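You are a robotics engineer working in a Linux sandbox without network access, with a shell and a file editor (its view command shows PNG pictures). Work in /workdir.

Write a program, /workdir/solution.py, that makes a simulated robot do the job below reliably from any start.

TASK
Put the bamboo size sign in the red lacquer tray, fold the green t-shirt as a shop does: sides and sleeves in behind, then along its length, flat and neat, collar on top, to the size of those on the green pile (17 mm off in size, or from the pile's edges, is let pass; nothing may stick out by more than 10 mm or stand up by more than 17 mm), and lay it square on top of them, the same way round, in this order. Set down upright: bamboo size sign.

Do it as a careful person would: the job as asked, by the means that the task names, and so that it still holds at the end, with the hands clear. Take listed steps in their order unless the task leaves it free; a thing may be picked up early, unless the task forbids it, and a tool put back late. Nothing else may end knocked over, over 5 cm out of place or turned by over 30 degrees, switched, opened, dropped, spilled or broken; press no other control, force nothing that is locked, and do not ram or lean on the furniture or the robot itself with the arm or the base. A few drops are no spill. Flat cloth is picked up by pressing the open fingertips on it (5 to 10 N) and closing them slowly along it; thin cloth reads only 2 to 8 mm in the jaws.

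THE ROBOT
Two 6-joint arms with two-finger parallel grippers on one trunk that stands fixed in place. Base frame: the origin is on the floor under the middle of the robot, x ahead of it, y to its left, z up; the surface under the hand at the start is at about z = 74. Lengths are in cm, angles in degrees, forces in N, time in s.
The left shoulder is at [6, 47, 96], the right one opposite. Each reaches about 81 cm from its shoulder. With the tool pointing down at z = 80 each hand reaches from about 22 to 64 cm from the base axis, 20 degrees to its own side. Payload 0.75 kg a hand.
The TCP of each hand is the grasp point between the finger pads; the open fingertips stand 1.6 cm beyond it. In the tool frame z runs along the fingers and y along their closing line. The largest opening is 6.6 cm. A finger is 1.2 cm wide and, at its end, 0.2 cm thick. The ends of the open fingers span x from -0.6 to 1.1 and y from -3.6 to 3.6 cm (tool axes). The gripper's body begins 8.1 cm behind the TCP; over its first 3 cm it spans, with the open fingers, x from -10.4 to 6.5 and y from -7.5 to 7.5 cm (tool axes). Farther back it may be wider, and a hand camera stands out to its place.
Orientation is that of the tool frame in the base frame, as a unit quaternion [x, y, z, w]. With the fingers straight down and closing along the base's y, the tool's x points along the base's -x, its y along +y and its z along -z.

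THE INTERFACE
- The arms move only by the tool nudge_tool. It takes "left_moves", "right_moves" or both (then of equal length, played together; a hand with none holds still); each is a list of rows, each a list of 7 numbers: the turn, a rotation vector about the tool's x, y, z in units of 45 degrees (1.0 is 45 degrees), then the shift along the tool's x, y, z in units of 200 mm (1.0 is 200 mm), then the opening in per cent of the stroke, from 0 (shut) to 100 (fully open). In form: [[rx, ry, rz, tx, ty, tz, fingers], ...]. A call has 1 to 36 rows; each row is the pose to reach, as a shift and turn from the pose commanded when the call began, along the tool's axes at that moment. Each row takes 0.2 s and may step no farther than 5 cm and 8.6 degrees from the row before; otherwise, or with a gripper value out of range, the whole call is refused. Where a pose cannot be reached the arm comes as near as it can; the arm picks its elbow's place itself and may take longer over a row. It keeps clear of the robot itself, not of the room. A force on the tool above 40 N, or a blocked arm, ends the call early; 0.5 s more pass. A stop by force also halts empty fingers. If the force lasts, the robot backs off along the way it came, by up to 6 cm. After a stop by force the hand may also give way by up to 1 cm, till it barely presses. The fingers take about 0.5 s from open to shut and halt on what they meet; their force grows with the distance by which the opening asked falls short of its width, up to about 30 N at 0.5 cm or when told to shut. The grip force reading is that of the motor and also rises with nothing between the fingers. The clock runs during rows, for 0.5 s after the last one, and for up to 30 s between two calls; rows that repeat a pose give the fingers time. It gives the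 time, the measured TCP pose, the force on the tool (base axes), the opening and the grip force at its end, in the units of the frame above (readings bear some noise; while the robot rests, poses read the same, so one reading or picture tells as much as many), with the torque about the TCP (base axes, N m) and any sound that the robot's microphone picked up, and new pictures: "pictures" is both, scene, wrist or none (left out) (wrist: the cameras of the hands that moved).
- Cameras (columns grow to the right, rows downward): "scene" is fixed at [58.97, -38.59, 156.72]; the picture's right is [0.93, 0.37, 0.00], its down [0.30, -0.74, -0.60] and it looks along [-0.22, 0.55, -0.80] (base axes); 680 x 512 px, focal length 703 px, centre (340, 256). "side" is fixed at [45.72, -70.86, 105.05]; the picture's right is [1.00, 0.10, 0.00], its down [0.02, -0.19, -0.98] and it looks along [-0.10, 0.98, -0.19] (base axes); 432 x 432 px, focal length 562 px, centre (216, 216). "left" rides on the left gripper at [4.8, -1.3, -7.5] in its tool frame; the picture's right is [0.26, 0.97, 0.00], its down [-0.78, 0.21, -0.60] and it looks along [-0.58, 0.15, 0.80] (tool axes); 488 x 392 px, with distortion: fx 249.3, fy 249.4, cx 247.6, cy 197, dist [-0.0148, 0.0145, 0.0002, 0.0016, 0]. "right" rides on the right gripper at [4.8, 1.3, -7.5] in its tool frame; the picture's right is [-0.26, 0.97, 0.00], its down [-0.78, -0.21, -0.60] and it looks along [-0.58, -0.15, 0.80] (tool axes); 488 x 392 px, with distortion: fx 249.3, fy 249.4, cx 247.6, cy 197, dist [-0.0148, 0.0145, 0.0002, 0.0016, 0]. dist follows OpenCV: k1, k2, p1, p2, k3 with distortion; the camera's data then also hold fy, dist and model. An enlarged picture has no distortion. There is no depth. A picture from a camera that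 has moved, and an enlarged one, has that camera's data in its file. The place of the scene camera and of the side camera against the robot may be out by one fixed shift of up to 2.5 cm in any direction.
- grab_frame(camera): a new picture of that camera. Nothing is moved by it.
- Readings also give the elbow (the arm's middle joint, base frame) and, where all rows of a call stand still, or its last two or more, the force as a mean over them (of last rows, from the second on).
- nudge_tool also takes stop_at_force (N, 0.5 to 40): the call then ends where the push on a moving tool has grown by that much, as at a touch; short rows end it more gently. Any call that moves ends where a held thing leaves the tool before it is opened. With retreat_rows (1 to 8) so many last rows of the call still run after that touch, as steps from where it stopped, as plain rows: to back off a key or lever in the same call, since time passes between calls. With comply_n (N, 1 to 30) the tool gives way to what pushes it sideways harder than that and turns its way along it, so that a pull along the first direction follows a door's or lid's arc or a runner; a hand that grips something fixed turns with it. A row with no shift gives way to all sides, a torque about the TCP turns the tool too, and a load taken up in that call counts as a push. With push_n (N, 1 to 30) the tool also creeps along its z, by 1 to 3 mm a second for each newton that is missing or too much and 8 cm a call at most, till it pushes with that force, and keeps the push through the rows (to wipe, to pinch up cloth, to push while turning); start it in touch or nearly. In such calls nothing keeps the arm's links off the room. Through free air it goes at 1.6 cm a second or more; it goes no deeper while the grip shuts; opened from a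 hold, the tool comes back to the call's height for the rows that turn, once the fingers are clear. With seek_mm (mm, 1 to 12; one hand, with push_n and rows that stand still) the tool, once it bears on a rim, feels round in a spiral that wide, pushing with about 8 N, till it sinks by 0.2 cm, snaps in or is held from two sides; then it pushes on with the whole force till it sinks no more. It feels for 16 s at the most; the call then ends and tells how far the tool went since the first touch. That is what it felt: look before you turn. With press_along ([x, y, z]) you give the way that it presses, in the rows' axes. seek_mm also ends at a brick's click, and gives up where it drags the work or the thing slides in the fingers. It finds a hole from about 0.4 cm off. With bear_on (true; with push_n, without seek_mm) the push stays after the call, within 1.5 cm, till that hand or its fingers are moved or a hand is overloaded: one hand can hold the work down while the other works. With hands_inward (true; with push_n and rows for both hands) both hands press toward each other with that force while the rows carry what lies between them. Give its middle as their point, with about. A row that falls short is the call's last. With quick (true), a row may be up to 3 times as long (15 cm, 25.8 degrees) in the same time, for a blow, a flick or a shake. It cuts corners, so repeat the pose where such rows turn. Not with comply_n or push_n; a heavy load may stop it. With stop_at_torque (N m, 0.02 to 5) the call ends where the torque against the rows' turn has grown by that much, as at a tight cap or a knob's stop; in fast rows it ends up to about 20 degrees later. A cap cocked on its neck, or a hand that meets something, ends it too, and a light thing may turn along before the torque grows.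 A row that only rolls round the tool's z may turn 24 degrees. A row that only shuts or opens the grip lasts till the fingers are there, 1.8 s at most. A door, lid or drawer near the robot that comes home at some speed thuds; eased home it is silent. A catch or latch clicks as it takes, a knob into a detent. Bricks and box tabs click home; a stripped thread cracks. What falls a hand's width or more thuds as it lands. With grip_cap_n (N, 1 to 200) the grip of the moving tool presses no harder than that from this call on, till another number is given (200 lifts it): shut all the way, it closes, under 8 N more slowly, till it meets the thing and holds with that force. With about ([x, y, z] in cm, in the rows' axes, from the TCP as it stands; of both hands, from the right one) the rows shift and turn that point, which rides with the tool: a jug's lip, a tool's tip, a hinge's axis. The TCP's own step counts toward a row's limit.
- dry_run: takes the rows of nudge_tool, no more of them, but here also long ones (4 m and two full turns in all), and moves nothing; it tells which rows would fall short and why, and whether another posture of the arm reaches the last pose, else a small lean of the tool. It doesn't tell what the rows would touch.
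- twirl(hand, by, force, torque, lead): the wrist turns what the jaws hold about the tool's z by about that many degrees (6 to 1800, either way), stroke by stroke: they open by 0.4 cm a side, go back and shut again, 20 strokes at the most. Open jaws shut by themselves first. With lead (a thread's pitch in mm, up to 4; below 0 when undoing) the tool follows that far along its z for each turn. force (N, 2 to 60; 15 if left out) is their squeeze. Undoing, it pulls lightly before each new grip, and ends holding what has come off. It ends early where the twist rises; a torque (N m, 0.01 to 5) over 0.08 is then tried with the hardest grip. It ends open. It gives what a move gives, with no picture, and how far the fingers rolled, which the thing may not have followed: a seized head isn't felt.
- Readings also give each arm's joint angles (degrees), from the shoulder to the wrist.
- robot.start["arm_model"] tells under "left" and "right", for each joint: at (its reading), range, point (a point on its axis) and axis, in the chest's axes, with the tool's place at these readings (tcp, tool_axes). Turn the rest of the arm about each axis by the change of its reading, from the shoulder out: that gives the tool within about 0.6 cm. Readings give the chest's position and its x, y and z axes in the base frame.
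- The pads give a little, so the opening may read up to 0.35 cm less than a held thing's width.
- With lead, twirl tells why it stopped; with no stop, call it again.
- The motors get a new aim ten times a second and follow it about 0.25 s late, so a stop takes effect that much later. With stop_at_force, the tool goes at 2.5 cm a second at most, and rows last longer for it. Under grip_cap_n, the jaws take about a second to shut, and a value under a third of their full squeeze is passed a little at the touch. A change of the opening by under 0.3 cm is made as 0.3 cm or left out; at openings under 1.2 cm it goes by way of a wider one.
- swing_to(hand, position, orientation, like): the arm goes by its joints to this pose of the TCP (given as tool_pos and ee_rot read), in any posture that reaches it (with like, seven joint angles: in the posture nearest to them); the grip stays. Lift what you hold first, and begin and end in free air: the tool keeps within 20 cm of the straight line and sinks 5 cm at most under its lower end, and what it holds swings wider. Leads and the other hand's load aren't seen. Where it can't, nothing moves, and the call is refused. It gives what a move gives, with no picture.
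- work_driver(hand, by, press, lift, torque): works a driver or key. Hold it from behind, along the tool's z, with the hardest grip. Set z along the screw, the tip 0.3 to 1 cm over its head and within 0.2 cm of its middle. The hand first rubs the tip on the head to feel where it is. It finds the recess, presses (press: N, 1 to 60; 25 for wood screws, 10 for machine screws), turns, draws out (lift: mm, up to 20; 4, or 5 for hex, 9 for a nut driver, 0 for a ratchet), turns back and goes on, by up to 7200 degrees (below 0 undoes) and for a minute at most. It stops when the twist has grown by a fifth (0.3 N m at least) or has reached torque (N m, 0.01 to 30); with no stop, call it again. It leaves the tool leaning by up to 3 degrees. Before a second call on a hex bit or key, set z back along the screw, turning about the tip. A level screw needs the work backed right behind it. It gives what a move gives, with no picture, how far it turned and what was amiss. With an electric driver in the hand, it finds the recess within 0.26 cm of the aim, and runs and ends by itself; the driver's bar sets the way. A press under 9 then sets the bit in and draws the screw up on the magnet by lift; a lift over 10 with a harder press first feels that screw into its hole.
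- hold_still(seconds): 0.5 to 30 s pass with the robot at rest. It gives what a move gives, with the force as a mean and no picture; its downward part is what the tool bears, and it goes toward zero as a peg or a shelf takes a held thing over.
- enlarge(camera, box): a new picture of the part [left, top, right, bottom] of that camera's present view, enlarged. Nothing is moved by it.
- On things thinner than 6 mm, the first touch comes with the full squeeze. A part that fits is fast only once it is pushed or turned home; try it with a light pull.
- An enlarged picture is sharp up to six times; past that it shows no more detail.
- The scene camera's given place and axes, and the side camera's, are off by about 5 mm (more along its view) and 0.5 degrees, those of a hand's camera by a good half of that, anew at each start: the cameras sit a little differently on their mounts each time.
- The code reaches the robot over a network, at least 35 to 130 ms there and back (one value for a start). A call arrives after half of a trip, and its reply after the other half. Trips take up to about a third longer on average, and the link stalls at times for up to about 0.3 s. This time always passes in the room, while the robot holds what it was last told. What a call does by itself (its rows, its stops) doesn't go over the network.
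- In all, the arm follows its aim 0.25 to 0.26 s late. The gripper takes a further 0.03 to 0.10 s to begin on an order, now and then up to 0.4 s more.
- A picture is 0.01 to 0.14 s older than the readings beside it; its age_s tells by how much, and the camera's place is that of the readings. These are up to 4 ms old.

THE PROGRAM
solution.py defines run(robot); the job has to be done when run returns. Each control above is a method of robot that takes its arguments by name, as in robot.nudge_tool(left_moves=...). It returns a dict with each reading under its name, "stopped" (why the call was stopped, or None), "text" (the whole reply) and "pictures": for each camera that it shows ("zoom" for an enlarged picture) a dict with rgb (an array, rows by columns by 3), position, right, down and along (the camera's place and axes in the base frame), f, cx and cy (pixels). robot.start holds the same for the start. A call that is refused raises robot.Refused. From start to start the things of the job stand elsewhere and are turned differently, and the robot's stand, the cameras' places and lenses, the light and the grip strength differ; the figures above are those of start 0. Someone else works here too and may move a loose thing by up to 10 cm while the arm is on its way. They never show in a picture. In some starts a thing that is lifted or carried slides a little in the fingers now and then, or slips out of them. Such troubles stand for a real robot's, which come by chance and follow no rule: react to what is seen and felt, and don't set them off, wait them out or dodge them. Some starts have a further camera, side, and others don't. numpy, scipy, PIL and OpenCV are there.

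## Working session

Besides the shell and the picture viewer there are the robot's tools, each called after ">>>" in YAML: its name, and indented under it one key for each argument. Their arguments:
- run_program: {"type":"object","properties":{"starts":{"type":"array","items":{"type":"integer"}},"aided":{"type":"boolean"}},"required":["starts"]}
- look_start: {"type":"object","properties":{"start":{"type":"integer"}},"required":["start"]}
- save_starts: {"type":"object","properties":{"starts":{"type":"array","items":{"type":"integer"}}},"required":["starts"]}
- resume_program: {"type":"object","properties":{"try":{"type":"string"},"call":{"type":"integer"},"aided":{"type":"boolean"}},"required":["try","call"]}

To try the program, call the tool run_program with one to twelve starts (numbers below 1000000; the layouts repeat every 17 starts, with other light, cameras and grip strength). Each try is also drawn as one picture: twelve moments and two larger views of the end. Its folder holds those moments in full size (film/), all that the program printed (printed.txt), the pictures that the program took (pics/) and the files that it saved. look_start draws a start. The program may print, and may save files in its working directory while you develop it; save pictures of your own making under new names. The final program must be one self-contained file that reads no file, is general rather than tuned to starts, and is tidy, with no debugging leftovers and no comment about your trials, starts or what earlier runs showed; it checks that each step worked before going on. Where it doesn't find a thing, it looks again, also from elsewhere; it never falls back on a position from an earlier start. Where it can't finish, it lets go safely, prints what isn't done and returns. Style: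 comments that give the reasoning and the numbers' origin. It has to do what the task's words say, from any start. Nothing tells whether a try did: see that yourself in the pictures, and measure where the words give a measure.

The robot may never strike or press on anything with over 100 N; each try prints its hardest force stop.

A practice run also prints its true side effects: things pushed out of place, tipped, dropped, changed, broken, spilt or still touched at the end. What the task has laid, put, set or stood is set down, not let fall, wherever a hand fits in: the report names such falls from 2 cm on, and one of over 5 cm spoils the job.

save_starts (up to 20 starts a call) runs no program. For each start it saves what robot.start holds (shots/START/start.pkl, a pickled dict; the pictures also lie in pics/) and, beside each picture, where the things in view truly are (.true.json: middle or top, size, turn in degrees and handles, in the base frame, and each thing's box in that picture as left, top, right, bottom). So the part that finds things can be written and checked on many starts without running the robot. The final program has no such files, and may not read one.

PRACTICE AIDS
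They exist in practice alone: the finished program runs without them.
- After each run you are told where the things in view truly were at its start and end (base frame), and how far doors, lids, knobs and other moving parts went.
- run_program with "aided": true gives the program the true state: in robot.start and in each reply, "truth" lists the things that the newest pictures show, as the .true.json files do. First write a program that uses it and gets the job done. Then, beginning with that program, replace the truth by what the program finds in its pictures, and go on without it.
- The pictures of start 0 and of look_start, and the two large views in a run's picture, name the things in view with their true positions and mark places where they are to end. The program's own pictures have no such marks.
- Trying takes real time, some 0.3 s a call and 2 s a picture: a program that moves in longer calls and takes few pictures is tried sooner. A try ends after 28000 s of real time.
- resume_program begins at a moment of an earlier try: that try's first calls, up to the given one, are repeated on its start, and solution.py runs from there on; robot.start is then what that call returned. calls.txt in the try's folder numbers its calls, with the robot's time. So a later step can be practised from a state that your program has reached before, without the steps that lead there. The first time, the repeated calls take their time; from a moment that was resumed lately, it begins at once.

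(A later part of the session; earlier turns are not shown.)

```bash
cd /workdir && ls && cat build.sh && cat p0_head.py && cat p2_arm.py
```

```text
build.sh
c1.py
c2.py
c3.py
chain.py
dev.py
e5.py
e6.py
e7.py
ed.py
kin.py
lib0.py
lib1.py
lib2.py
mock.py
old
p0_head.py
p1_vis.py
p2_arm.py
p3_job.py
pics
rl.py
runs
sheet.py
shots
solution.py
start0
sv.py
t10.py
t11.py
t12.py
t3.py
t5.py
t6.py
t7.py
t8.py
t9.py
tops.py
v
var.py
vis.py
who.py
cat p0_head.py p1_vis.py p2_arm.py p3_job.py dev.py var.py > solution.py
"""Move the size sign to the tray, fold the t-shirt and lay it on the pile.

Plan: the sign goes to the tray. The shirt is slid a quarter turn, so that each
hand has one end of it. Lifted along the first fold line and laid down the other
way, it lies on its face with one side folded in. The second side is folded over,
the strip is slid another quarter turn, and its collar half is folded onto the hem
half. The left hand then draws the packet onto the pile.

Lengths are in cm and angles in degrees, in the base frame. A hand's pose is that of
the point between its fingertips.
"""
import cv2
import numpy as np
from scipy.spatial import cKDTree
from scipy.spatial.transform import Rotation

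HANDS = ("left", "right")
TABLE = 74.0
UP = np.array([0.0, 0.0, 1.0])


class Failed(Exception):
    """A step can't be finished; the text says why."""


class Missed(Failed):
    """A step went wrong in a way that allows another try."""


# ---------------------------------------------------------------- geometry

def vec(*values):
    return np.array(values, float)


def at(point, z):
    return vec(point[0], point[1], z)


def heading(angle):
    return vec(np.cos(np.radians(angle)), np.sin(np.radians(angle)), 0)


def bearing(v):
    return np.degrees(np.arctan2(v[1], v[0]))


def wrap(angle, period=360):
    return (angle + period / 2) % period - period / 2


def about(axis, angle):
    return Rotation.from_rotvec(axis / np.linalg.norm(axis) * np.radians(angle)).as_matrix()


def lean(angle, toward):
    """The turn that makes hanging fingers point `angle` toward the bearing `toward`."""
    return about(np.cross(heading(toward), UP), angle)


def down(yaw):
    """Fingers straight down, closing across the bearing `yaw`; the camera looks along it."""
    return about(UP, yaw) @ np.diag([-1.0, 1.0, -1.0])


# ---------------------------------------------------------------- moving

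FINGERTIP = 1.6   # beyond the TCP
STROKE = 6.6      # the largest opening
SHOULDER = {"left": vec(6, 47, 96), "right": vec(6, -47, 96)}


def spare_reach(hand, tip, turn):
    """How much farther the wrist could go. From the arm model: links of 30.6 and 30 cm, 21.6 cm
    from wrist to fingertips, and an upper arm that can't sink under 4.6 cm above the shoulder."""
    wrist = tip - 21.6 * turn[:, 2] - SHOULDER[hand]
    if wrist[2] > 9:
        return 60.3 - np.linalg.norm(wrist)
    return 30.25 + np.sqrt(max(30 ** 2 - (wrist[2] - 4.6) ** 2, 0)) - np.hypot(*wrist[:2])


def within_reach(hand, tip, turn):
    """The pose, with the fingers leant away from the shoulder as far as it takes to get there."""
    away = bearing(tip - SHOULDER[hand])
    turns = [lean(angle, away) @ turn for angle in range(0, 61, 2)]
    return tip, max(turns, key=lambda t: min(spare_reach(hand, tip, t), 1.5))


class Arms:
    """Moves both arms through poses of the base frame, keeping track of what was commanded."""

    def __init__(self, robot):
        self.robot, self.readings = robot, robot.start
        self.aim = {hand: self.pose(hand) for hand in HANDS}
        self.opening = {hand: self.width(hand) for hand in HANDS}

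    def pose(self, hand):
        turn = Rotation.from_quat(self.readings[hand + "_ee_rot"]).as_matrix()
        return vec(*self.readings[hand + "_tool_pos"]) + FINGERTIP * turn[:, 2], turn

    def tip(self, hand):
        return self.pose(hand)[0]

    def width(self, hand):
        return self.readings[hand + "_width"]

    def lag(self, hand):
        """How far the soft arm rests from its aim."""
        return self.aim[hand][0] - self.tip(hand)

    def move(self, ways, speed=14, rows=1, hold=0, **options):
        """Go through each hand's list of (tip, turn, opening); what is left out or None stays.

        Each leg takes at least `rows` rows, and the last pose is kept for `hold` more.
        Returns whether the end was reached."""
        most_turn = 22 if options.get("quick") else 8  # degrees a row, under the limits 25.8 and 8.6
        paths = {hand: [(*self.aim[hand], self.opening[hand])] for hand in ways}
        for leg in zip(*ways.values()):
            ends = {hand: [old if new is None else new for old, new in zip(paths[hand][-1], (*goal, None, None))]
                    for hand, goal in zip(ways, leg)}
            twists = {hand: Rotation.from_matrix(paths[hand][-1][1].T @ ends[hand][1]).as_rotvec() for hand in ways}
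            count = int(np.ceil(max(rows, *(np.linalg.norm(ends[h][0] - paths[h][-1][0]) / (0.2 * speed) for h in ways),
                                    *(np.degrees(np.linalg.norm(twists[h])) / most_turn for h in ways))))
            for hand, (end, _, final) in ends.items():
                tip, turn, opening = paths[hand][-1]
                for t in np.arange(1, count + 1) / count:
                    # The fingers shut by degrees but open at once: small steps open are slow.
                    paths[hand].append((tip + t * (end - tip), turn @ cv2.Rodrigues(t * twists[hand])[0],
                                        max(final, opening + t * (final - opening))))
        paths = {hand: path[1:] + path[-1:] * hold for hand, path in paths.items()}
        length = len(next(iter(paths.values())))
        return all(self.send({hand: path[k:k + 36] for hand, path in paths.items()}, options)
                   for k in range(0, length, 36))

    def send(self, paths, options):
        moves = {}
        for hand, path in paths.items():
            start, axes = self.aim[hand]
            moves[hand + "_moves"] = [
                [*(Rotation.from_matrix(axes.T @ turn).as_rotvec(degrees=True) / 45).tolist(),
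                 *(axes.T @ (tip - start - FINGERTIP * (turn[:, 2] - axes[:, 2])) / 20).tolist(),
                 float(np.clip(100 * opening / STROKE, 0, 100))] for tip, turn, opening in path]
        reply = self.robot.nudge_tool(**moves, **options)
        self.readings = {**self.readings, **reply}
        arrived = not reply["stopped"] and "out of reach" not in reply["text"]
        for hand, path in paths.items():
            tip, turn, self.opening[hand] = path[-1]
            if not arrived:
                tip, turn = self.pose(hand)
            elif "push_n" in options:
                # Pressing has moved the aim; the arm gives about 1.1 mm a newton.
                tip = tip + turn[:, 2] * (self.tip(hand)[2] - 0.11 * options["push_n"] - tip[2]) / turn[2, 2]
            self.aim[hand] = tip, turn
        return arrived

    def travel(self, ways, **options):
        """Go fast through free air. The wrists roll by way of straight ahead, where they have no stop."""
        def halfway(start, end):
            yaws = [bearing(-turn[:, 0]) for turn in (start[1], end[1])]
            turned = about(UP, (yaws[1] - yaws[0]) / 2)
            return (start[0] + end[0]) / 2, Rotation.from_matrix([turned @ start[1], turned.T @ end[1]]).mean().as_matrix(), *end[2:]

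        return self.move({hand: [halfway(self.aim[hand], way[0]), *way] for hand, way in ways.items()},
                         speed=45, quick=True, **options)

    def shift(self, steps, opening=None, **options):
        return self.move({hand: [(*within_reach(hand, self.aim[hand][0] + step, self.aim[hand][1]), opening)]
                          for hand, step in steps.items()}, **options)

    def settle(self, hand, tip, turn):
        """Go to a pose by the joints, which also makes the commanded pose known again."""
        reply = self.robot.swing_to(hand=hand, position=(tip - FINGERTIP * turn[:, 2]).tolist(),
                                    orientation=Rotation.from_matrix(turn).as_quat().tolist(),
                                    like=self.robot.start[hand + "_joint angles"])
        self.readings = {**self.readings, **reply}
        self.aim[hand] = tip, turn
```

```bash
cd /workdir && wc p3_job.py && sed -n 1,330p p3_job.py
```

```text
  466  3439 28030 p3_job.py
# ---------------------------------------------------------------- the job

# From these poses the two hand cameras together see the pile, the tray and all the work.
LOOKOUT = {"left": (vec(31, 39, 116), down(-90)), "right": (vec(40, -37, 114), down(78))}
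HAND_ERROR = (0.6, 2.5)    # cm and degrees by which a hand is truly off its reading
SCENE_ERROR = (1.3, 0.5)   # the same for the scene camera
KNOWN_ERROR = (0.05, 0.1)  # what is left once a camera has been fitted at that very pose

LAYER = 0.4                # thickness of the cloth
NECK, COLLAR = 43.8, 45.3  # from the hem to the back of the neck, and to the collar's tips
STRIP_WIDTH = FOLDED_WIDTH - 0.9
HEM_WIDTH = STRIP_WIDTH - 0.8  # the lower half is a little narrower, so that it stays hidden
SIDES = {"left": 1, "right": -1}
P = dict(skew=20, arc=0.6, hem_lean=45, hem_more=1.3, sleeve_more=-1.0, sleeve_z=1.8, hem_z=1.3, drop=3.2, wipe_up=0.8,
         hem_depth=3.0, hem_step=0.4, hem_most=15, gap=-0.7, spread=0.2, end_y=6.0, end_tilt=32,
         step=1.3, most=28, depth=4.2, force=5, wide=6.5, pull=0.2, bulge=1.0, end_z=2.2, end_tip=-8, end=0.0, dip=3.2, comb=7, speed=10, wipe=4.0, wipe_z=0.4, open=3,
         push_z=0.9, push_lean=30, pile_y=22.5, same=True)


class Job:
    def __init__(self, robot):
        self.robot, self.arms = robot, Arms(robot)
        self.grey, self.errors, self.views = {}, {}, []
        self.shirt, self.tray, self.sign = flat_shirt(), tray_shape(), sign_shape(PILE_TOP)
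        self.pile = [folded_shirt(PILE_TOP), folded_shirt(PILE_TOP - 2.1)]
        self.middle, self.tries = None, 0

    # ------------------------------------------------------------ looking

    def view(self, camera, fitted=False):
        picture = self.robot.grab_frame(camera=camera)["pictures"][camera]
        grey = self.grey.setdefault(camera, table_colour(picture))
        pivot = self.arms.tip(camera) if camera in HANDS else vec(*picture["position"])
        if fitted and camera in self.errors:
            return View(picture, grey, pivot, KNOWN_ERROR, self.errors[camera])
        return View(picture, grey, pivot, HAND_ERROR if camera in HANDS else SCENE_ERROR)

    def look(self, cameras=HANDS):
        arms = self.arms
        arms.travel({hand: [(*LOOKOUT[hand], STROKE)] for hand in HANDS}, hold=2)
        for hand in HANDS:
            if np.linalg.norm(arms.tip(hand) - LOOKOUT[hand][0]) > 1.8:  # more than sag and friction
                arms.settle(hand, *LOOKOUT[hand])
        self.views = [self.view(camera, fitted=True) for camera in cameras]

    def survey(self):
        """Find everything, and fit the cameras to it: the known outlines show how each is off."""
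        cameras = (*HANDS, "scene")
        self.look(cameras)
        note('match', search(self.views, self.shirt, range(-40, 41, 5), step=1),
             search(self.views[::2], self.pile[0], range(-30, 31, 6)),
             search(self.views[::2], self.tray, range(-180, 0, 10)))
        self.pile[1].pose = self.pile[0].pose + (1, -0.7, -2)
        note('seen', adjust(self.views, [self.shirt, self.tray, *self.pile]))
        for camera, view in zip(cameras, self.views):
            view.expected, view.spread = view.error.copy(), np.repeat(KNOWN_ERROR, 3)
            self.errors[camera] = view.expected
        note('errors', *self.errors.values())
        note('poses', self.shirt.pose, self.tray.pose, *(p.pose for p in self.pile))
        # The pile stands in the front half of a table that is 55 cm deep.
        self.middle = self.pile[0].pose[0] + 11.2

    def hand_error(self, hand, shapes):
        """Where the fingertips truly are against the shapes, less where they are read."""
        view = self.view(hand)
        seen = adjust([view], [], shapes, scales=(1.2, 0.6, 0.3, 0.2))
        note('hand error', hand, view.error, seen)
        return view.error[:3]

    # ------------------------------------------------------------ the sign

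    def plan_placing(self):
        """The lean of the grip on the sign, and the sign's place and yaw in the tray.

        The hand leans in the sign's own plane, which keeps the pads flat on it, brings a far
        tray within reach and keeps the hand's body from standing out behind the tray."""
        tray = self.tray
        yaw = wrap(tray.yaw + 90, 180) - 90
        behind = (tray.points @ tray.axes().T)[:, 0].max() + tray.pose[0]
        choices = []
        for angle in (20, 30, 40):
            for twist in (0, 10, -10, 20, -20):
                for nearer in (0, 0.6, 1.2):
                    place = tray.point(z=TABLE + 3) - nearer * heading(yaw + 90)
                    turn = lean(angle, yaw + twist) @ down(yaw + twist)
                    body = (place - 9.7 * turn[:, 2])[0] + 7.5 * abs(turn[0, 1])
                    trouble = max(1.5 - spare_reach("left", place, turn), 0) + max(body - behind, 0)
                    choices.append((10 * trouble + nearer + abs(twist) / 12 + angle / 30, angle, yaw + twist, place))
        return min(choices, key=lambda choice: choice[0])[1:]

    def move_sign(self):
        arms, sign = self.arms, self.sign
        note('sign match', search(self.views[::2], sign, range(-180, 0, 10)), adjust(self.views, [sign]), sign.pose)
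        angle, _, _ = self.plan_placing()
        yaw = wrap(sign.yaw + 90, 180) - 90
        grip = sign.point(z=PILE_TOP + 2.2) + 0.5 * heading(yaw)
        turn = lean(angle, yaw) @ down(yaw)
        arms.travel({"left": [(grip + 8 * UP - 4 * heading(yaw), turn, STROKE)]}, hold=2)
        view = self.view("left")
        note('sign near', adjust([view], [sign], self.pile, drift=(0.5, 0.5, 3)), sign.pose, view.error)
        self.offset = -view.error[:3]
        grip = sign.point(z=PILE_TOP + 2.2) + 0.5 * heading(yaw) - view.error[:3] + arms.lag("left")
        arms.move({"left": [(grip + 5 * UP,), (grip,)]})
        self.view('left')
        arms.move({"left": [(None, None, 0)]})
        held = arms.tip("left")[2] - PILE_TOP
        arms.shift({"left": 3 * UP})
        note('sign width', arms.width('left'), held)
        if not 2.4 < arms.width("left") < 3.4:
            raise Failed("the sign is not in the hand")
        _, yaw, place = self.plan_placing()
        turn = lean(angle, yaw) @ down(yaw)
        arms.move({"left": [(at(place, arms.aim["left"][0][2] - 0.5) + 0.5 * heading(yaw), turn)]}, hold=1)
        views = [self.view("left"), self.view("right", fitted=True), self.view("scene", fitted=True)]
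        note('tray', adjust(views, [self.tray], scales=(1.2, 0.6, 0.3, 0.2), drift=(0.3, 0.3, 2)), self.tray.pose, views[0].error)
        _, yaw, place = self.plan_placing()
        turn = lean(angle, yaw) @ down(yaw)
        place = at(place - views[0].error[:3], TABLE + TRAY_FLOOR + held) + 0.5 * heading(yaw)
        arms.move({"left": [(place + 4 * UP, turn), (place + 1.3 * UP,)]}, speed=8)
        arms.shift({"left": -1.3 * UP}, rows=4, hold=2, push_n=2)
        arms.move({"left": [(None, None, 5.5)]})
        arms.shift({"left": 9 * UP})
        self.look((*HANDS, "scene"))
        placed = sign_shape(TABLE + TRAY_FLOOR)
        note('placed', search(self.views, placed, range(-180, 0, 10)), adjust(self.views, [placed]), placed.pose)

    # ------------------------------------------------------------ handling cloth

    def hover(self, grips, opening, shapes=None, height=2.5):
        """Bring the hands over their grips (tip, turn). Returns for each what has to be added to
        a true place to get its reading."""
        arms = self.arms
        arms.travel({hand: [(tip + (height + 7) * UP, turn, opening)] for hand, (tip, turn) in grips.items()})
        arms.move({hand: [(tip + height * UP,)] for hand, (tip, _) in grips.items()}, hold=1)
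        return {hand: -at(self.hand_error(hand, shapes), 0) if shapes else np.zeros(3) for hand in grips}

    def press(self, tips, force):
        """From a hover, go over the places `tips` (as read) and press down."""
        arms = self.arms
        # The last 1.2 cm are crept along the fingers, which may lean.
        steps = {hand: at(tip - arms.tip(hand), -1.8) + 1.2 * at(arms.aim[hand][1][:, 2], 0) / arms.aim[hand][1][2, 2]
                 for hand, tip in tips.items()}
        arms.shift(steps, rows=2, hold=3 + force, push_n=force)

    def shut(self, ways, force, rows):
        arms = self.arms
        if not arms.move(ways, rows=rows, push_n=force):
            arms.move({hand: [(None, None, 0)] for hand in ways})

    def check_grip(self, hands, least):
        """Empty jaws read 0, one layer about 0.2 cm and two 0.33 cm. With too little, let go again."""
        arms = self.arms
        if any(arms.width(hand) > 0.42 for hand in hands):  # the jaws may still be on their way
            arms.move({hand: [(None,)] for hand in hands})
        if any(arms.width(hand) < least for hand in hands):
            arms.shift({hand: 1.5 * UP for hand in hands})
            arms.move({hand: [(None, None, 5)] for hand in hands})
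            arms.shift({hand: 7 * UP for hand in hands})
            raise Missed("the cloth is not in the jaws")

    def pinch(self, grips, shapes):
        """Pinch up a ridge of flat cloth."""
        offsets = self.hover(grips, 3.6 + 0.4 * self.tries, shapes)
        self.press({hand: grips[hand][0] + offsets[hand] for hand in grips}, 7)
        self.shut({hand: [(self.arms.aim[hand][0] - 0.1 * UP, None, 0)] for hand in grips}, 7, rows=5)
        return offsets

    def clamp(self, edges, shapes, depth, step, most, thickness=LAYER, force=4):
        """Take edges (point, outward bearing, hand's turn) flat between the pads.

        One fingertip presses on the cloth `depth` inside the edge and stays there. The other
        slides in along the table and turns the edge up; the hand leans, by `most` degrees at most,
        to keep that one lower by `step`. Unlike a pinched ridge, this leaves no doubled cloth."""
        arms = self.arms
        opening = min(depth + 2.2, STROKE)

        def pose(hand, share):
            point, out, turn = edges[hand]
            half = opening * (1 - share) / 2
            angle = min(np.arctan2(step, 2 * half), np.radians(most))
            tip = at(point + (half * np.cos(angle) - depth) * heading(out), TABLE + half * np.sin(angle))
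            return within_reach(hand, tip, lean(np.degrees(angle), out + 180) @ turn)

        grips = {hand: pose(hand, 0) for hand in edges}
        offsets = self.hover(grips, opening, shapes, height=2.3 + thickness / 2)
        self.press({hand: grips[hand][0] + offsets[hand] for hand in edges}, force)
        snap(*edges)
        # The arm trails its aim by half a centimetre.
        self.shut({hand: [(arms.aim[hand][0] + pose(hand, s)[0] - grips[hand][0] - 0.5 * heading(edges[hand][1]), pose(hand, s)[1], opening * (1 - s))
                          for s in np.arange(1, 7) / 6] for hand in edges}, force, rows=1)
        snap(*edges)
        return offsets

    def carry(self, ways, speed=12, **options):
        """Carry cloth through (tip, turn) poses."""
        self.arms.move({hand: [within_reach(hand, *pose) for pose in way] for hand, way in ways.items()}, speed, **options)

    def slide(self, touches, yaws, centre, stages, thickness):
        """Turn and shift the cloth on the table with the shut fingertips pressed on it.

        `stages` lists the turn so far and where `centre` then is."""
        arms = self.arms
        self.hover({hand: within_reach(hand, touches[hand] + thickness * UP, down(yaws[hand])) for hand in HANDS}, 0, height=2)
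        self.press(touches, 3)
        between = (touches["left"] + touches["right"]) / 2
        ways = {}
        for hand, touch in touches.items():
            # The hands aim 0.8 cm farther apart each, or their lag would push up a wrinkle.
            arm = touch - centre + 0.8 * heading(bearing(touch - between))
            ways[hand] = [(at(place + about(UP, angle) @ arm, arms.aim[hand][0][2]), down(yaws[hand] + angle))
                          for angle, place in stages]
        self.carry(ways, speed=14, rows=2, push_n=3)
        arms.shift({hand: 6 * UP for hand in HANDS}, speed=20)

    def let_go(self, wipes, opening=2.4):
        """Open, and leave along the cloth, so that the trailing finger lays the held bit flat."""
        arms = self.arms
        arms.move({hand: [(None, None, opening)] for hand in wipes})
        snap('side')
        self.carry({hand: [(arms.aim[hand][0] + step, arms.aim[hand][1]) for step in (wipe, 1.2 * wipe + 7 * UP)]
                    for hand, wipe in wipes.items()})

    def shirt_part(self, wanted):
        """Fit one part of the flat outline alone: a wrinkle elsewhere then doesn't matter."""
        part = self.shirt.part(wanted)
        lay_along(part, cloth_outline(self.views, self.pile, TABLE + 0.25, TABLE + 0.25))
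        seen = adjust(self.views, [part], self.pile, scales=(1.2, 0.6, 0.3, 0.2), drift=(2, 2, 5))[0]
        note('part', part.pose, seen)
        return part

    # ------------------------------------------------------------ folding

    def turn_shirt(self):
        """Slide the flat shirt round till its collar points left."""
        shirt = self.shirt
        note('shirt', search(self.views, shirt, range(-40, 41, 5), step=1), adjust(self.views, [shirt], self.pile), shirt.pose)
        centre = shirt.point(22.5)
        along = next((a for a in range(36, 16, -1) if np.linalg.norm((shirt.point(a, 16) - SHOULDER["left"])[:2]) < 71.5), 16)
        # The shirt first moves right, so that its sleeve passes the pile.
        aside = min(centre[1], -11.5)
        stages = [((90 - shirt.yaw) * s, vec(np.interp(s, (0, 0.25, 0.6, 1), (centre[0], self.middle, self.middle - 1, self.middle)),
                                             np.interp(s, (0, 0.13, 0.5, 1), (centre[1], aside, aside, -8)), TABLE))
                  for s in np.arange(1, 13) / 12]
        self.slide({"left": shirt.point(along, 16), "right": shirt.point(8, -10)}, {"left": -70, "right": 20}, centre, stages, LAYER)
        self.look()
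        note('shirt', search(self.views, shirt, range(60, 121, 5), step=1), adjust(self.views, [shirt], self.pile), shirt.pose)

    def fold_first_side(self):
        """Lift the shirt by the near fold line and lay it on its face, away from the robot."""
        top = self.shirt_part(lambda along, across: (along > 29) & (across > -8))
        hem = self.shirt_part(lambda along, across: (along < 9) & (across > -17))
        # The folded edge comes to lie 1.25 and 0.6 cm inside the pinches: the bend takes this much.
        points = {"left": top.point(39, STRIP_WIDTH / 2 + 1.25), "right": hem.point(3.5, HEM_WIDTH / 2 + 0.6)}
        turns = {"left": down(top.yaw - 180), "right": down(hem.yaw)}
        outline = cloth_outline(self.views, self.pile, TABLE + 0.25, TABLE + 0.25)
        self.pinch({hand: within_reach(hand, points[hand] + LAYER * UP, turns[hand]) for hand in HANDS}, [outline, *self.pile])
        self.check_grip(HANDS, 0.26)
        # The cloth hangs 36 cm. The path keeps it taut, so that it is drawn flat as it lands.
        ys, turns = {"left": 11, "right": -25.8}, {"left": down(-90), "right": down(90)}
        self.carry({hand: [(at(self.arms.aim[hand][0], TABLE + 4), turns[hand]), (vec(points[hand][0], ys[hand], TABLE + 17), turns[hand])]
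                    + [(vec(x, ys[hand], TABLE + z), turns[hand]) for x, z in ((29, 32), (23.5, 39))] for hand in HANDS}, speed=18)
        path = ((25, 36), (31.5, 28.5), (39, 23.5), (47.5, 17), (54.5, 9.5), (58.5, 4), (61, 1.5))
        self.carry({hand: [(vec(x, ys[hand], TABLE + z), lean(np.interp(x, (45, 61), (0, 16)), 0) @ turns[hand]) for x, z in path]
                    for hand in HANDS}, speed=14)
        self.arms.move({hand: [(None, None, 2.4)] for hand in HANDS})
        snap('side')
        self.carry({hand: [(vec(x, ys[hand], TABLE + z), lean(32, 0) @ turns[hand]) for x, z in ((63.5, 2.4), (63, 9))] for hand in HANDS})
        self.shirt.pose = vec(62 - STRIP_WIDTH / 2, ys["right"] - 3.2, 90)
        self.look()

    def fold_second_side(self):
        """Fold the near side over, by its cuff and its hem corner, to the pile's width."""
        arms = self.arms
        sleeve = self.shirt_part(lambda along, across: across > 17)
        body = self.shirt_part(lambda along, across: (along < 23) & (across > 0))
        outline = cloth_outline(self.views, self.pile, TABLE + 0.3, TABLE + 0.4)
        far = side_of(cloth_outline(self.views, self.pile, TABLE + 0.6, TABLE + 1.1), body, -90, 1, 41)
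        note('far', far)
        fold = [body.point(along, across) for along, across in zip((1, 41), vec(HEM_WIDTH, STRIP_WIDTH) - far)]
        axis = bearing(fold[1] - fold[0])
        over = heading(axis - 90)
        depth, skew = 2.4, P['skew']
        edges = {"left": (sleeve.point(32.3, 25.15), sleeve.yaw + 90 + skew, down(sleeve.yaw - 180 + skew)),
                 "right": (body.point(2.2, 16.55), body.yaw + 90, down(body.yaw))}
        offsets = self.clamp(edges, [outline, *self.pile], depth, 0.65, 8)
        self.check_grip(HANDS, 0.1)
        ways, wipes = {}, {}
        for hand, (point, out, turn) in edges.items():
            start = point - depth * heading(out)
            radius = (fold[0] - start) @ over
            twist = -2 * wrap(out - axis - 90)
            wipes[hand] = 3.5 * heading(out + 180 + twist) + 0.3 * UP
            final, height, more = (35, P['sleeve_z'], P['sleeve_more']) if hand == "left" else (P['hem_lean'], P['hem_z'], P['hem_more'])
            ways[hand] = [(start + offsets[hand] + over * (radius + more / 2) * (1 - np.cos(np.pi * s))
                           + UP * (P['arc'] * radius * np.sin(np.pi * s) + 0.8 + (height - 0.8) * s),
                           about(UP, twist * s) @ lean(8 - (8 + final) * s, out + 180) @ turn) for s in np.arange(1, 9) / 8]
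        self.carry(ways, speed=14)
        note('ends', *(arms.tip(h) - ways[h][-1][0] for h in HANDS))
        self.let_go(wipes)
        self.shirt.pose = vec(*(fold[0] + over * STRIP_WIDTH / 2 - heading(axis))[:2], axis)
        self.look()
        snap('side')

    def measure_strip(self):
        """Set the shirt's frame on the folded strip; returns its outline and its width at both ends."""
        strip = Shape.polygon("green", [(a + COLLAR / 2 - 0.7, b) for a, b in rectangle(NECK, STRIP_WIDTH)], [TABLE + 0.6])
        match = search(self.views, strip, self.shirt.yaw + np.arange(-15, 16, 5), step=1)
        outline = cloth_outline(self.views, self.pile, TABLE + 0.4, TABLE + 1.0)
        for _ in range(2):
            left, right = side_of(outline, strip, 90, 1, 41), side_of(outline, strip, -90, 1, 41)
            ends = [strip.point(along, across) for along, across in zip((1, 41), (left - right) / 2)]
            yaw = bearing(ends[1] - ends[0])
            hem = side_of(outline, strip, 180, -7, 7).mean()
            strip.pose = vec(*(ends[0] - (1 + hem) * heading(yaw))[:2], strip.yaw + wrap(yaw - strip.yaw))
        self.shirt.pose = strip.pose
        note('strip', match, strip.pose, left + right)
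        return outline, left + right

    def turn_strip(self):
        """Slide the strip round till it lies between the arms, its collar toward the robot."""
        self.measure_strip()
        strip = self.shirt
        centre = strip.point(22.5)
        stages = [((180 - strip.yaw) * s, vec(np.interp(s, (0, 0.5, 0.8, 1), (centre[0], 44, 43, 31)),
                                              np.interp(s, (0, 0.4, 1), (centre[1], centre[1], -0.3)), TABLE))
                  for s in np.arange(1, 13) / 12]
        self.slide({"left": strip.point(27, 2), "right": strip.point(3, -3)}, {"left": -90, "right": 10}, centre, stages, 3 * LAYER)
        strip.pose[2] = 180
        self.look()
```

```bash
cd /workdir && sed -n 330,470p p3_job.py; cat var.py; cat dev.py
```

```text
    def fold_in_half(self):
        """Take the hem through both flaps, and turn the hem half over onto the sleeves."""
        outline, _ = self.measure_strip()
        strip, depth = self.shirt, P['hem_depth']
        ahead = wrap(strip.yaw - 180)
        hem = side_of(outline, strip, 180, -7, 7)
        edges = {hand: (strip.point(-np.interp(-side * P['end_y'], (-7, 7), hem), -side * P['end_y']), ahead,
                        lean(P['end_tilt'], ahead - 90 * side) @ down(ahead + 90 * side)) for hand, side in SIDES.items()}
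        offsets = self.clamp(edges, [outline, *self.pile], depth, P['hem_step'], P['hem_most'], 2 * LAYER)
        self.check_grip(HANDS, 0.15)
        # Places are counted from where the neck is to lie.
        neck, end = strip.point(strip.point()[0] - 25.5), P['gap'] + depth
        path = ((strip.point()[0] - 27, 5, 2), (35, 16, 15), (28, 19, 12), (21, 20.5, 12), (13.5, 17.5, 10), (7, 12, 8), (end + 1.3, 6.5, 5), (end, P['drop'], 3))
        ways = {hand: [(neck + place * heading(ahead) + z * UP + offsets[hand] + side * (P['end_y'] + P['spread']) * heading(ahead + 90),
                        lean(angle, ahead) @ edges[hand][2]) for place, z, angle in path] for hand, side in SIDES.items()}
        self.carry({hand: way[:-1] for hand, way in ways.items()})
        self.carry({hand: way[-1:] for hand, way in ways.items()}, speed=6)
        self.let_go({hand: -3 * heading(ahead) + P['wipe_up'] * UP for hand in HANDS})
        self.arms.move({hand: [(vec(34, side * 20, TABLE + 24), lean(25, -120 * side) @ down(side * 30))] for hand, side in SIDES.items()}, speed=45, quick=True)
        self.shirt.pose = vec(*(neck + 10.5 * heading(ahead))[:2], strip.yaw)
        note('packet aim', self.shirt.pose)
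        self.look()
        snap('side')

    def measure_packet(self):
        """Set the shirt's frame on the middle of the packet; returns its outline and size."""
        packet = self.shirt
        outline = cloth_outline(self.views, self.pile, TABLE + 0.6, TABLE + 2.0)
        for _ in range(2):
            left, right = side_of(outline, packet, 90, -8, 7), side_of(outline, packet, -90, -8, 7)
            crease, neck = side_of(outline, packet, 180, -7, 7), side_of(outline, packet, 0, -2.5, 2.5).mean()
            slant = np.degrees((np.diff(left - right)[0] / 15 + np.diff(crease)[0] / 14) / 3)
            packet.pose = vec(*packet.point((neck - crease.mean()) / 2, (left - right).mean() / 2)[:2], packet.yaw + slant)
        size = vec(neck + crease.mean(), (left + right).mean())
        note('packet', packet.pose, size, left, right, crease)
        return outline, size

    def push_pile(self, goal):
        """Slide the whole pile sideways to the pose `goal`, with both open fingertips against its lowest shirt."""
        arms, pile = self.arms, self.pile[0]
        step = at(goal - pile.pose, 0)
        across = pile.local(goal)[1]
        toward = pile.yaw + 90 * np.sign(across)
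        # The push goes through the middle of the two shirts, so that they don't turn.
        middle = (pile.point() + self.pile[1].point()) / 2
        touch = at(middle - step * FOLDED_WIDTH / 2 / abs(across), TABLE + P['push_z'])
        turn = lean(P['push_lean'], toward) @ down(toward)
        start = touch - 2 * heading(toward)
        arms.travel({"left": [(start + 12 * UP, turn, STROKE)]})
        arms.move({"left": [(start + 3 * UP,)]}, hold=1)
        offset = -self.hand_error("left", self.pile) * (1, 1, 0) + arms.lag("left")
        turn = about(UP, goal[2] - pile.yaw - 2 - self.errors["left"][5]) @ turn
        arms.move({"left": [(start + offset,), (touch + offset,), (touch + offset + step, turn)]}, speed=7)
        arms.move({"left": [(start + offset + step,), (start + offset + step + 12 * UP,)]}, speed=20)
        for shirt in self.pile:
            shirt.pose = shirt.pose + step

    def fetch_pile(self):
        self.outline, self.size = self.measure_packet()
        self.home = self.pile[0].pose.copy()
        self.push_pile(vec(max(self.home[0], 33.5), P['pile_y'], self.home[2]))
        self.look((*HANDS, "scene"))
        note('pile', adjust(self.views, self.pile, [self.outline], scales=(1.5, 0.8, 0.4, 0.2), drift=(1.5, 1.5, 6)), *(p.pose for p in self.pile))

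    def return_pile(self):
        self.push_pile(self.home)
        self.look((*HANDS, "scene"))
        snap('side')

    def lay_on_pile(self):
        """Lift the packet by both ends of its crease, and draw it onto the pile over the far edge, face up."""
        arms, pile, packet = self.arms, self.pile[0], self.shirt
        outline, (length, _) = self.measure_packet() if self.tries else (self.outline, self.size)
        depth, wide = P['depth'], P['wide']
        ahead = wrap(packet.yaw - 180)
        crease = side_of(outline, packet, 180, -7, 7)

        def turn(hand, yaw):
            inward = yaw - 90 * SIDES[hand]
            if P['same']:
                return lean(17 if hand == "left" else 23, inward) @ down(yaw - 90)
            return lean(20 if hand == "left" else 41, inward) @ down(inward)

        def ways(frame, yaw, path):
            return {hand: [(frame + along * heading(yaw) + z * UP + offsets[hand] + side * (wide + P['pull']) * heading(yaw + 90),
                            lean(angle, yaw) @ turn(hand, yaw)) for along, z, angle in path] for hand, side in SIDES.items()}

        # Places are counted from the pile's far edge.
        far, end = pile.point(FOLDED_LENGTH / 2, 0, PILE_TOP), P['end'] + 0.5 + 0.7 * depth - FOLDED_LENGTH
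        offsets = dict.fromkeys(HANDS, np.zeros(3))
        at_pile = self.hover({hand: within_reach(hand, *way[0]) for hand, way in ways(far, pile.yaw, [(end, 2, 0)]).items()}, STROKE, [outline, *self.pile])
        edges = {hand: (packet.point(-np.interp(-side * wide, (-7, 7), crease), -side * wide), ahead, turn(hand, ahead)) for hand, side in SIDES.items()}
        offsets = self.clamp(edges, [outline, *self.pile], depth, P['step'], P['most'], 12 * LAYER, P['force'])
        self.check_grip(HANDS, 0.55 if self.tries < 2 else 0.15)
        hang = 23 - 0.7 * depth
        high = PILE_TOP - TABLE + hang + 2.5
        self.carry(ways(packet.point(depth - length / 2), ahead, ((-0.5, 4, -20), (-2, 13, -5), (-2, 20, 0), (2, high, 0))), speed=P['speed'])
        snap('side', 'scene')
        offsets = at_pile
        self.carry(ways(far, pile.yaw, ((2.5, hang + 2.5, 0), (2.5, hang - P['dip'], 0))), speed=P['speed'], hold=1)
        snap('side', 'scene')
        self.carry(ways(far, pile.yaw, ((2.5 - P['comb'], hang - P['dip'], 0), (end / 2 - 2, hang / 2 + 2 + P['bulge'], 0))), speed=8)
        snap('side', 'scene')
        note('lag', *(arms.lag(h) for h in HANDS))
        offsets = {hand: at_pile[hand] + arms.lag(hand) for hand in HANDS}
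        self.carry(ways(far, pile.yaw, [(end + 2.5, P['end_z'] + 2.5, P['end_tip'] * 0.7)]), speed=8)
        note('lag', *(arms.lag(h) for h in HANDS))
        offsets = {hand: at_pile[hand] + arms.lag(hand) for hand in HANDS}
        self.carry(ways(far, pile.yaw, [(end, P['end_z'], P['end_tip'])]), speed=8)
        note('lag', *(arms.lag(h) for h in HANDS))
        snap('side', 'left', 'right')
        self.let_go({hand: -P['wipe'] * heading(pile.yaw) + P['wipe_z'] * UP for hand in HANDS}, opening=P['open'])
        snap('side', 'scene')
        offsets = at_pile
        arms.move({hand: [(*way[0], 2)] for hand, way in ways(far, pile.yaw, [(2.6 - FOLDED_LENGTH, 6.5, -8)]).items()})
        arms.shift(dict.fromkeys(HANDS, -3.5 * UP), rows=3, hold=5, push_n=4)
        arms.shift(dict.fromkeys(HANDS, 6 * UP), speed=8)
        self.look((*HANDS, "scene"))
        snap('side')

    def attempt(self, step):
        for self.tries in range(4):
            try:
                return step()
            except Missed as miss:
                note(str(miss))
                self.look()
        raise Failed("the cloth can't be gripped")


def run(robot):
    job = Job(robot)
    for step in (job.survey, job.move_sign, job.turn_shirt, job.fold_first_side, job.fold_second_side,
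                 job.turn_strip, job.fold_in_half, job.fetch_pile, job.lay_on_pile, job.return_pile):
        stage(job, step.__name__)
        job.attempt(step)
STOP_AT = None
VARIANTS = {100: dict(), 101: dict(same=False, wide=6.9, most=20), 102: dict(step=0.8, most=20, end_tip=15), 103: dict(step=1.9, most=32, hem_step=0.7), 104: dict(depth=3.4, hem_step=0.2, hem_most=4),
 105: dict(wide=5.6, wipe=2, open=4.5), 106: dict(same=False, wide=7.2, end_tip=15), 107: dict(force=9, hem_step=0.7, hem_most=25), 108: dict(wide=7.3, end_y=6.7), 109: dict(step=1.9, depth=3.4, dip=1.5),
 110: dict(pull=-0.4), 112: dict(pull=0.8, end_tip=15, wipe=3)}


# ================= development wrapper (not part of the final program)
import os, pickle, time, traceback
_f = open('log.txt', 'w') if 'runs' in os.getcwd() else None
def _log(*a): print(*a, file=_f, flush=True)
def note(*a): _log('  #', *[np.round(np.array(x, float), 2).tolist() if not isinstance(x, str) else x for x in a])
def startno(): return int(os.getcwd().split('start')[-1].split('_')[0])
class _Proxy:
    def __init__(s, r): s.r = r; s.start = r.start; s.Refused = r.Refused; s.L = [('start', {}, r.start)]; s.job = None
    def __getattr__(s, name):
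        def call(**kw):
            rep = getattr(s.r, name)(**kw)
            who = [f.name for f in traceback.extract_stack()[:-1] if f.name not in ('send', '<genexpr>', 'move', '<dictcomp>', '<listcomp>', 'run', '<module>', '_run_code', '_run_module_as_main')][-3:]
            s.L.append(('.'.join(who), kw, rep))
            if name != 'grab_frame':
                o = f"[{len(s.L)-1}] {'.'.join(who)} t={rep.get('time')}" + (f" STOP={rep['stopped']}" if rep.get('stopped') else '')
                for h in HANDS:
                    if h + '_moves' in kw or kw.get('hand') == h:
                        R = Rotation.from_quat(rep[h + '_ee_rot']).as_matrix()
                        o += f" | {h[0]} {(rep[h+'_tool_pos']+1.6*R[:,2]).round(1).tolist()} F={np.round(rep[h+'_force']).astype(int).tolist()} w={rep[h+'_width']} g={rep[h+'_gripper_force']:.0f}"
                x = [l for l in rep['text'].split('\n') if l and not l.startswith(('left_', 'right_', 'chest', 'time', 'left joints', 'right joints', 'picture'))]
                _log(o + (f'\n   TEXT {x}' if x else ''))
            return rep
        return call
_px = None
def snap(*cams):
    for c in cams:
        if c in _px.start['pictures']: _px.grab_frame(camera=c)
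def stage(job, name):
    _px.job = job
    _log(f'== {name} (after call {len(_px.L)-1}) cpu={time.process_time():.1f}')
    _px.S.append((name, len(_px.L) - 1, dict(grey=dict(job.grey), errors=dict(job.errors), middle=job.middle, poses=[s.pose.copy() for s in (job.shirt, job.tray, job.sign, *job.pile)])))
    if name == STOP_AT: raise Failed('stop here')
_run = run
def run(robot):
    global _px
    _px = _Proxy(robot); _px.S = []
    P.update(VARIANTS.get(startno(), {})); _log(P)
    try: _run(_px)
    except Exception: _log(traceback.format_exc())
    finally:
        if _f: pickle.dump((_px.L, _px.S), open('log.pkl', 'wb'))
```

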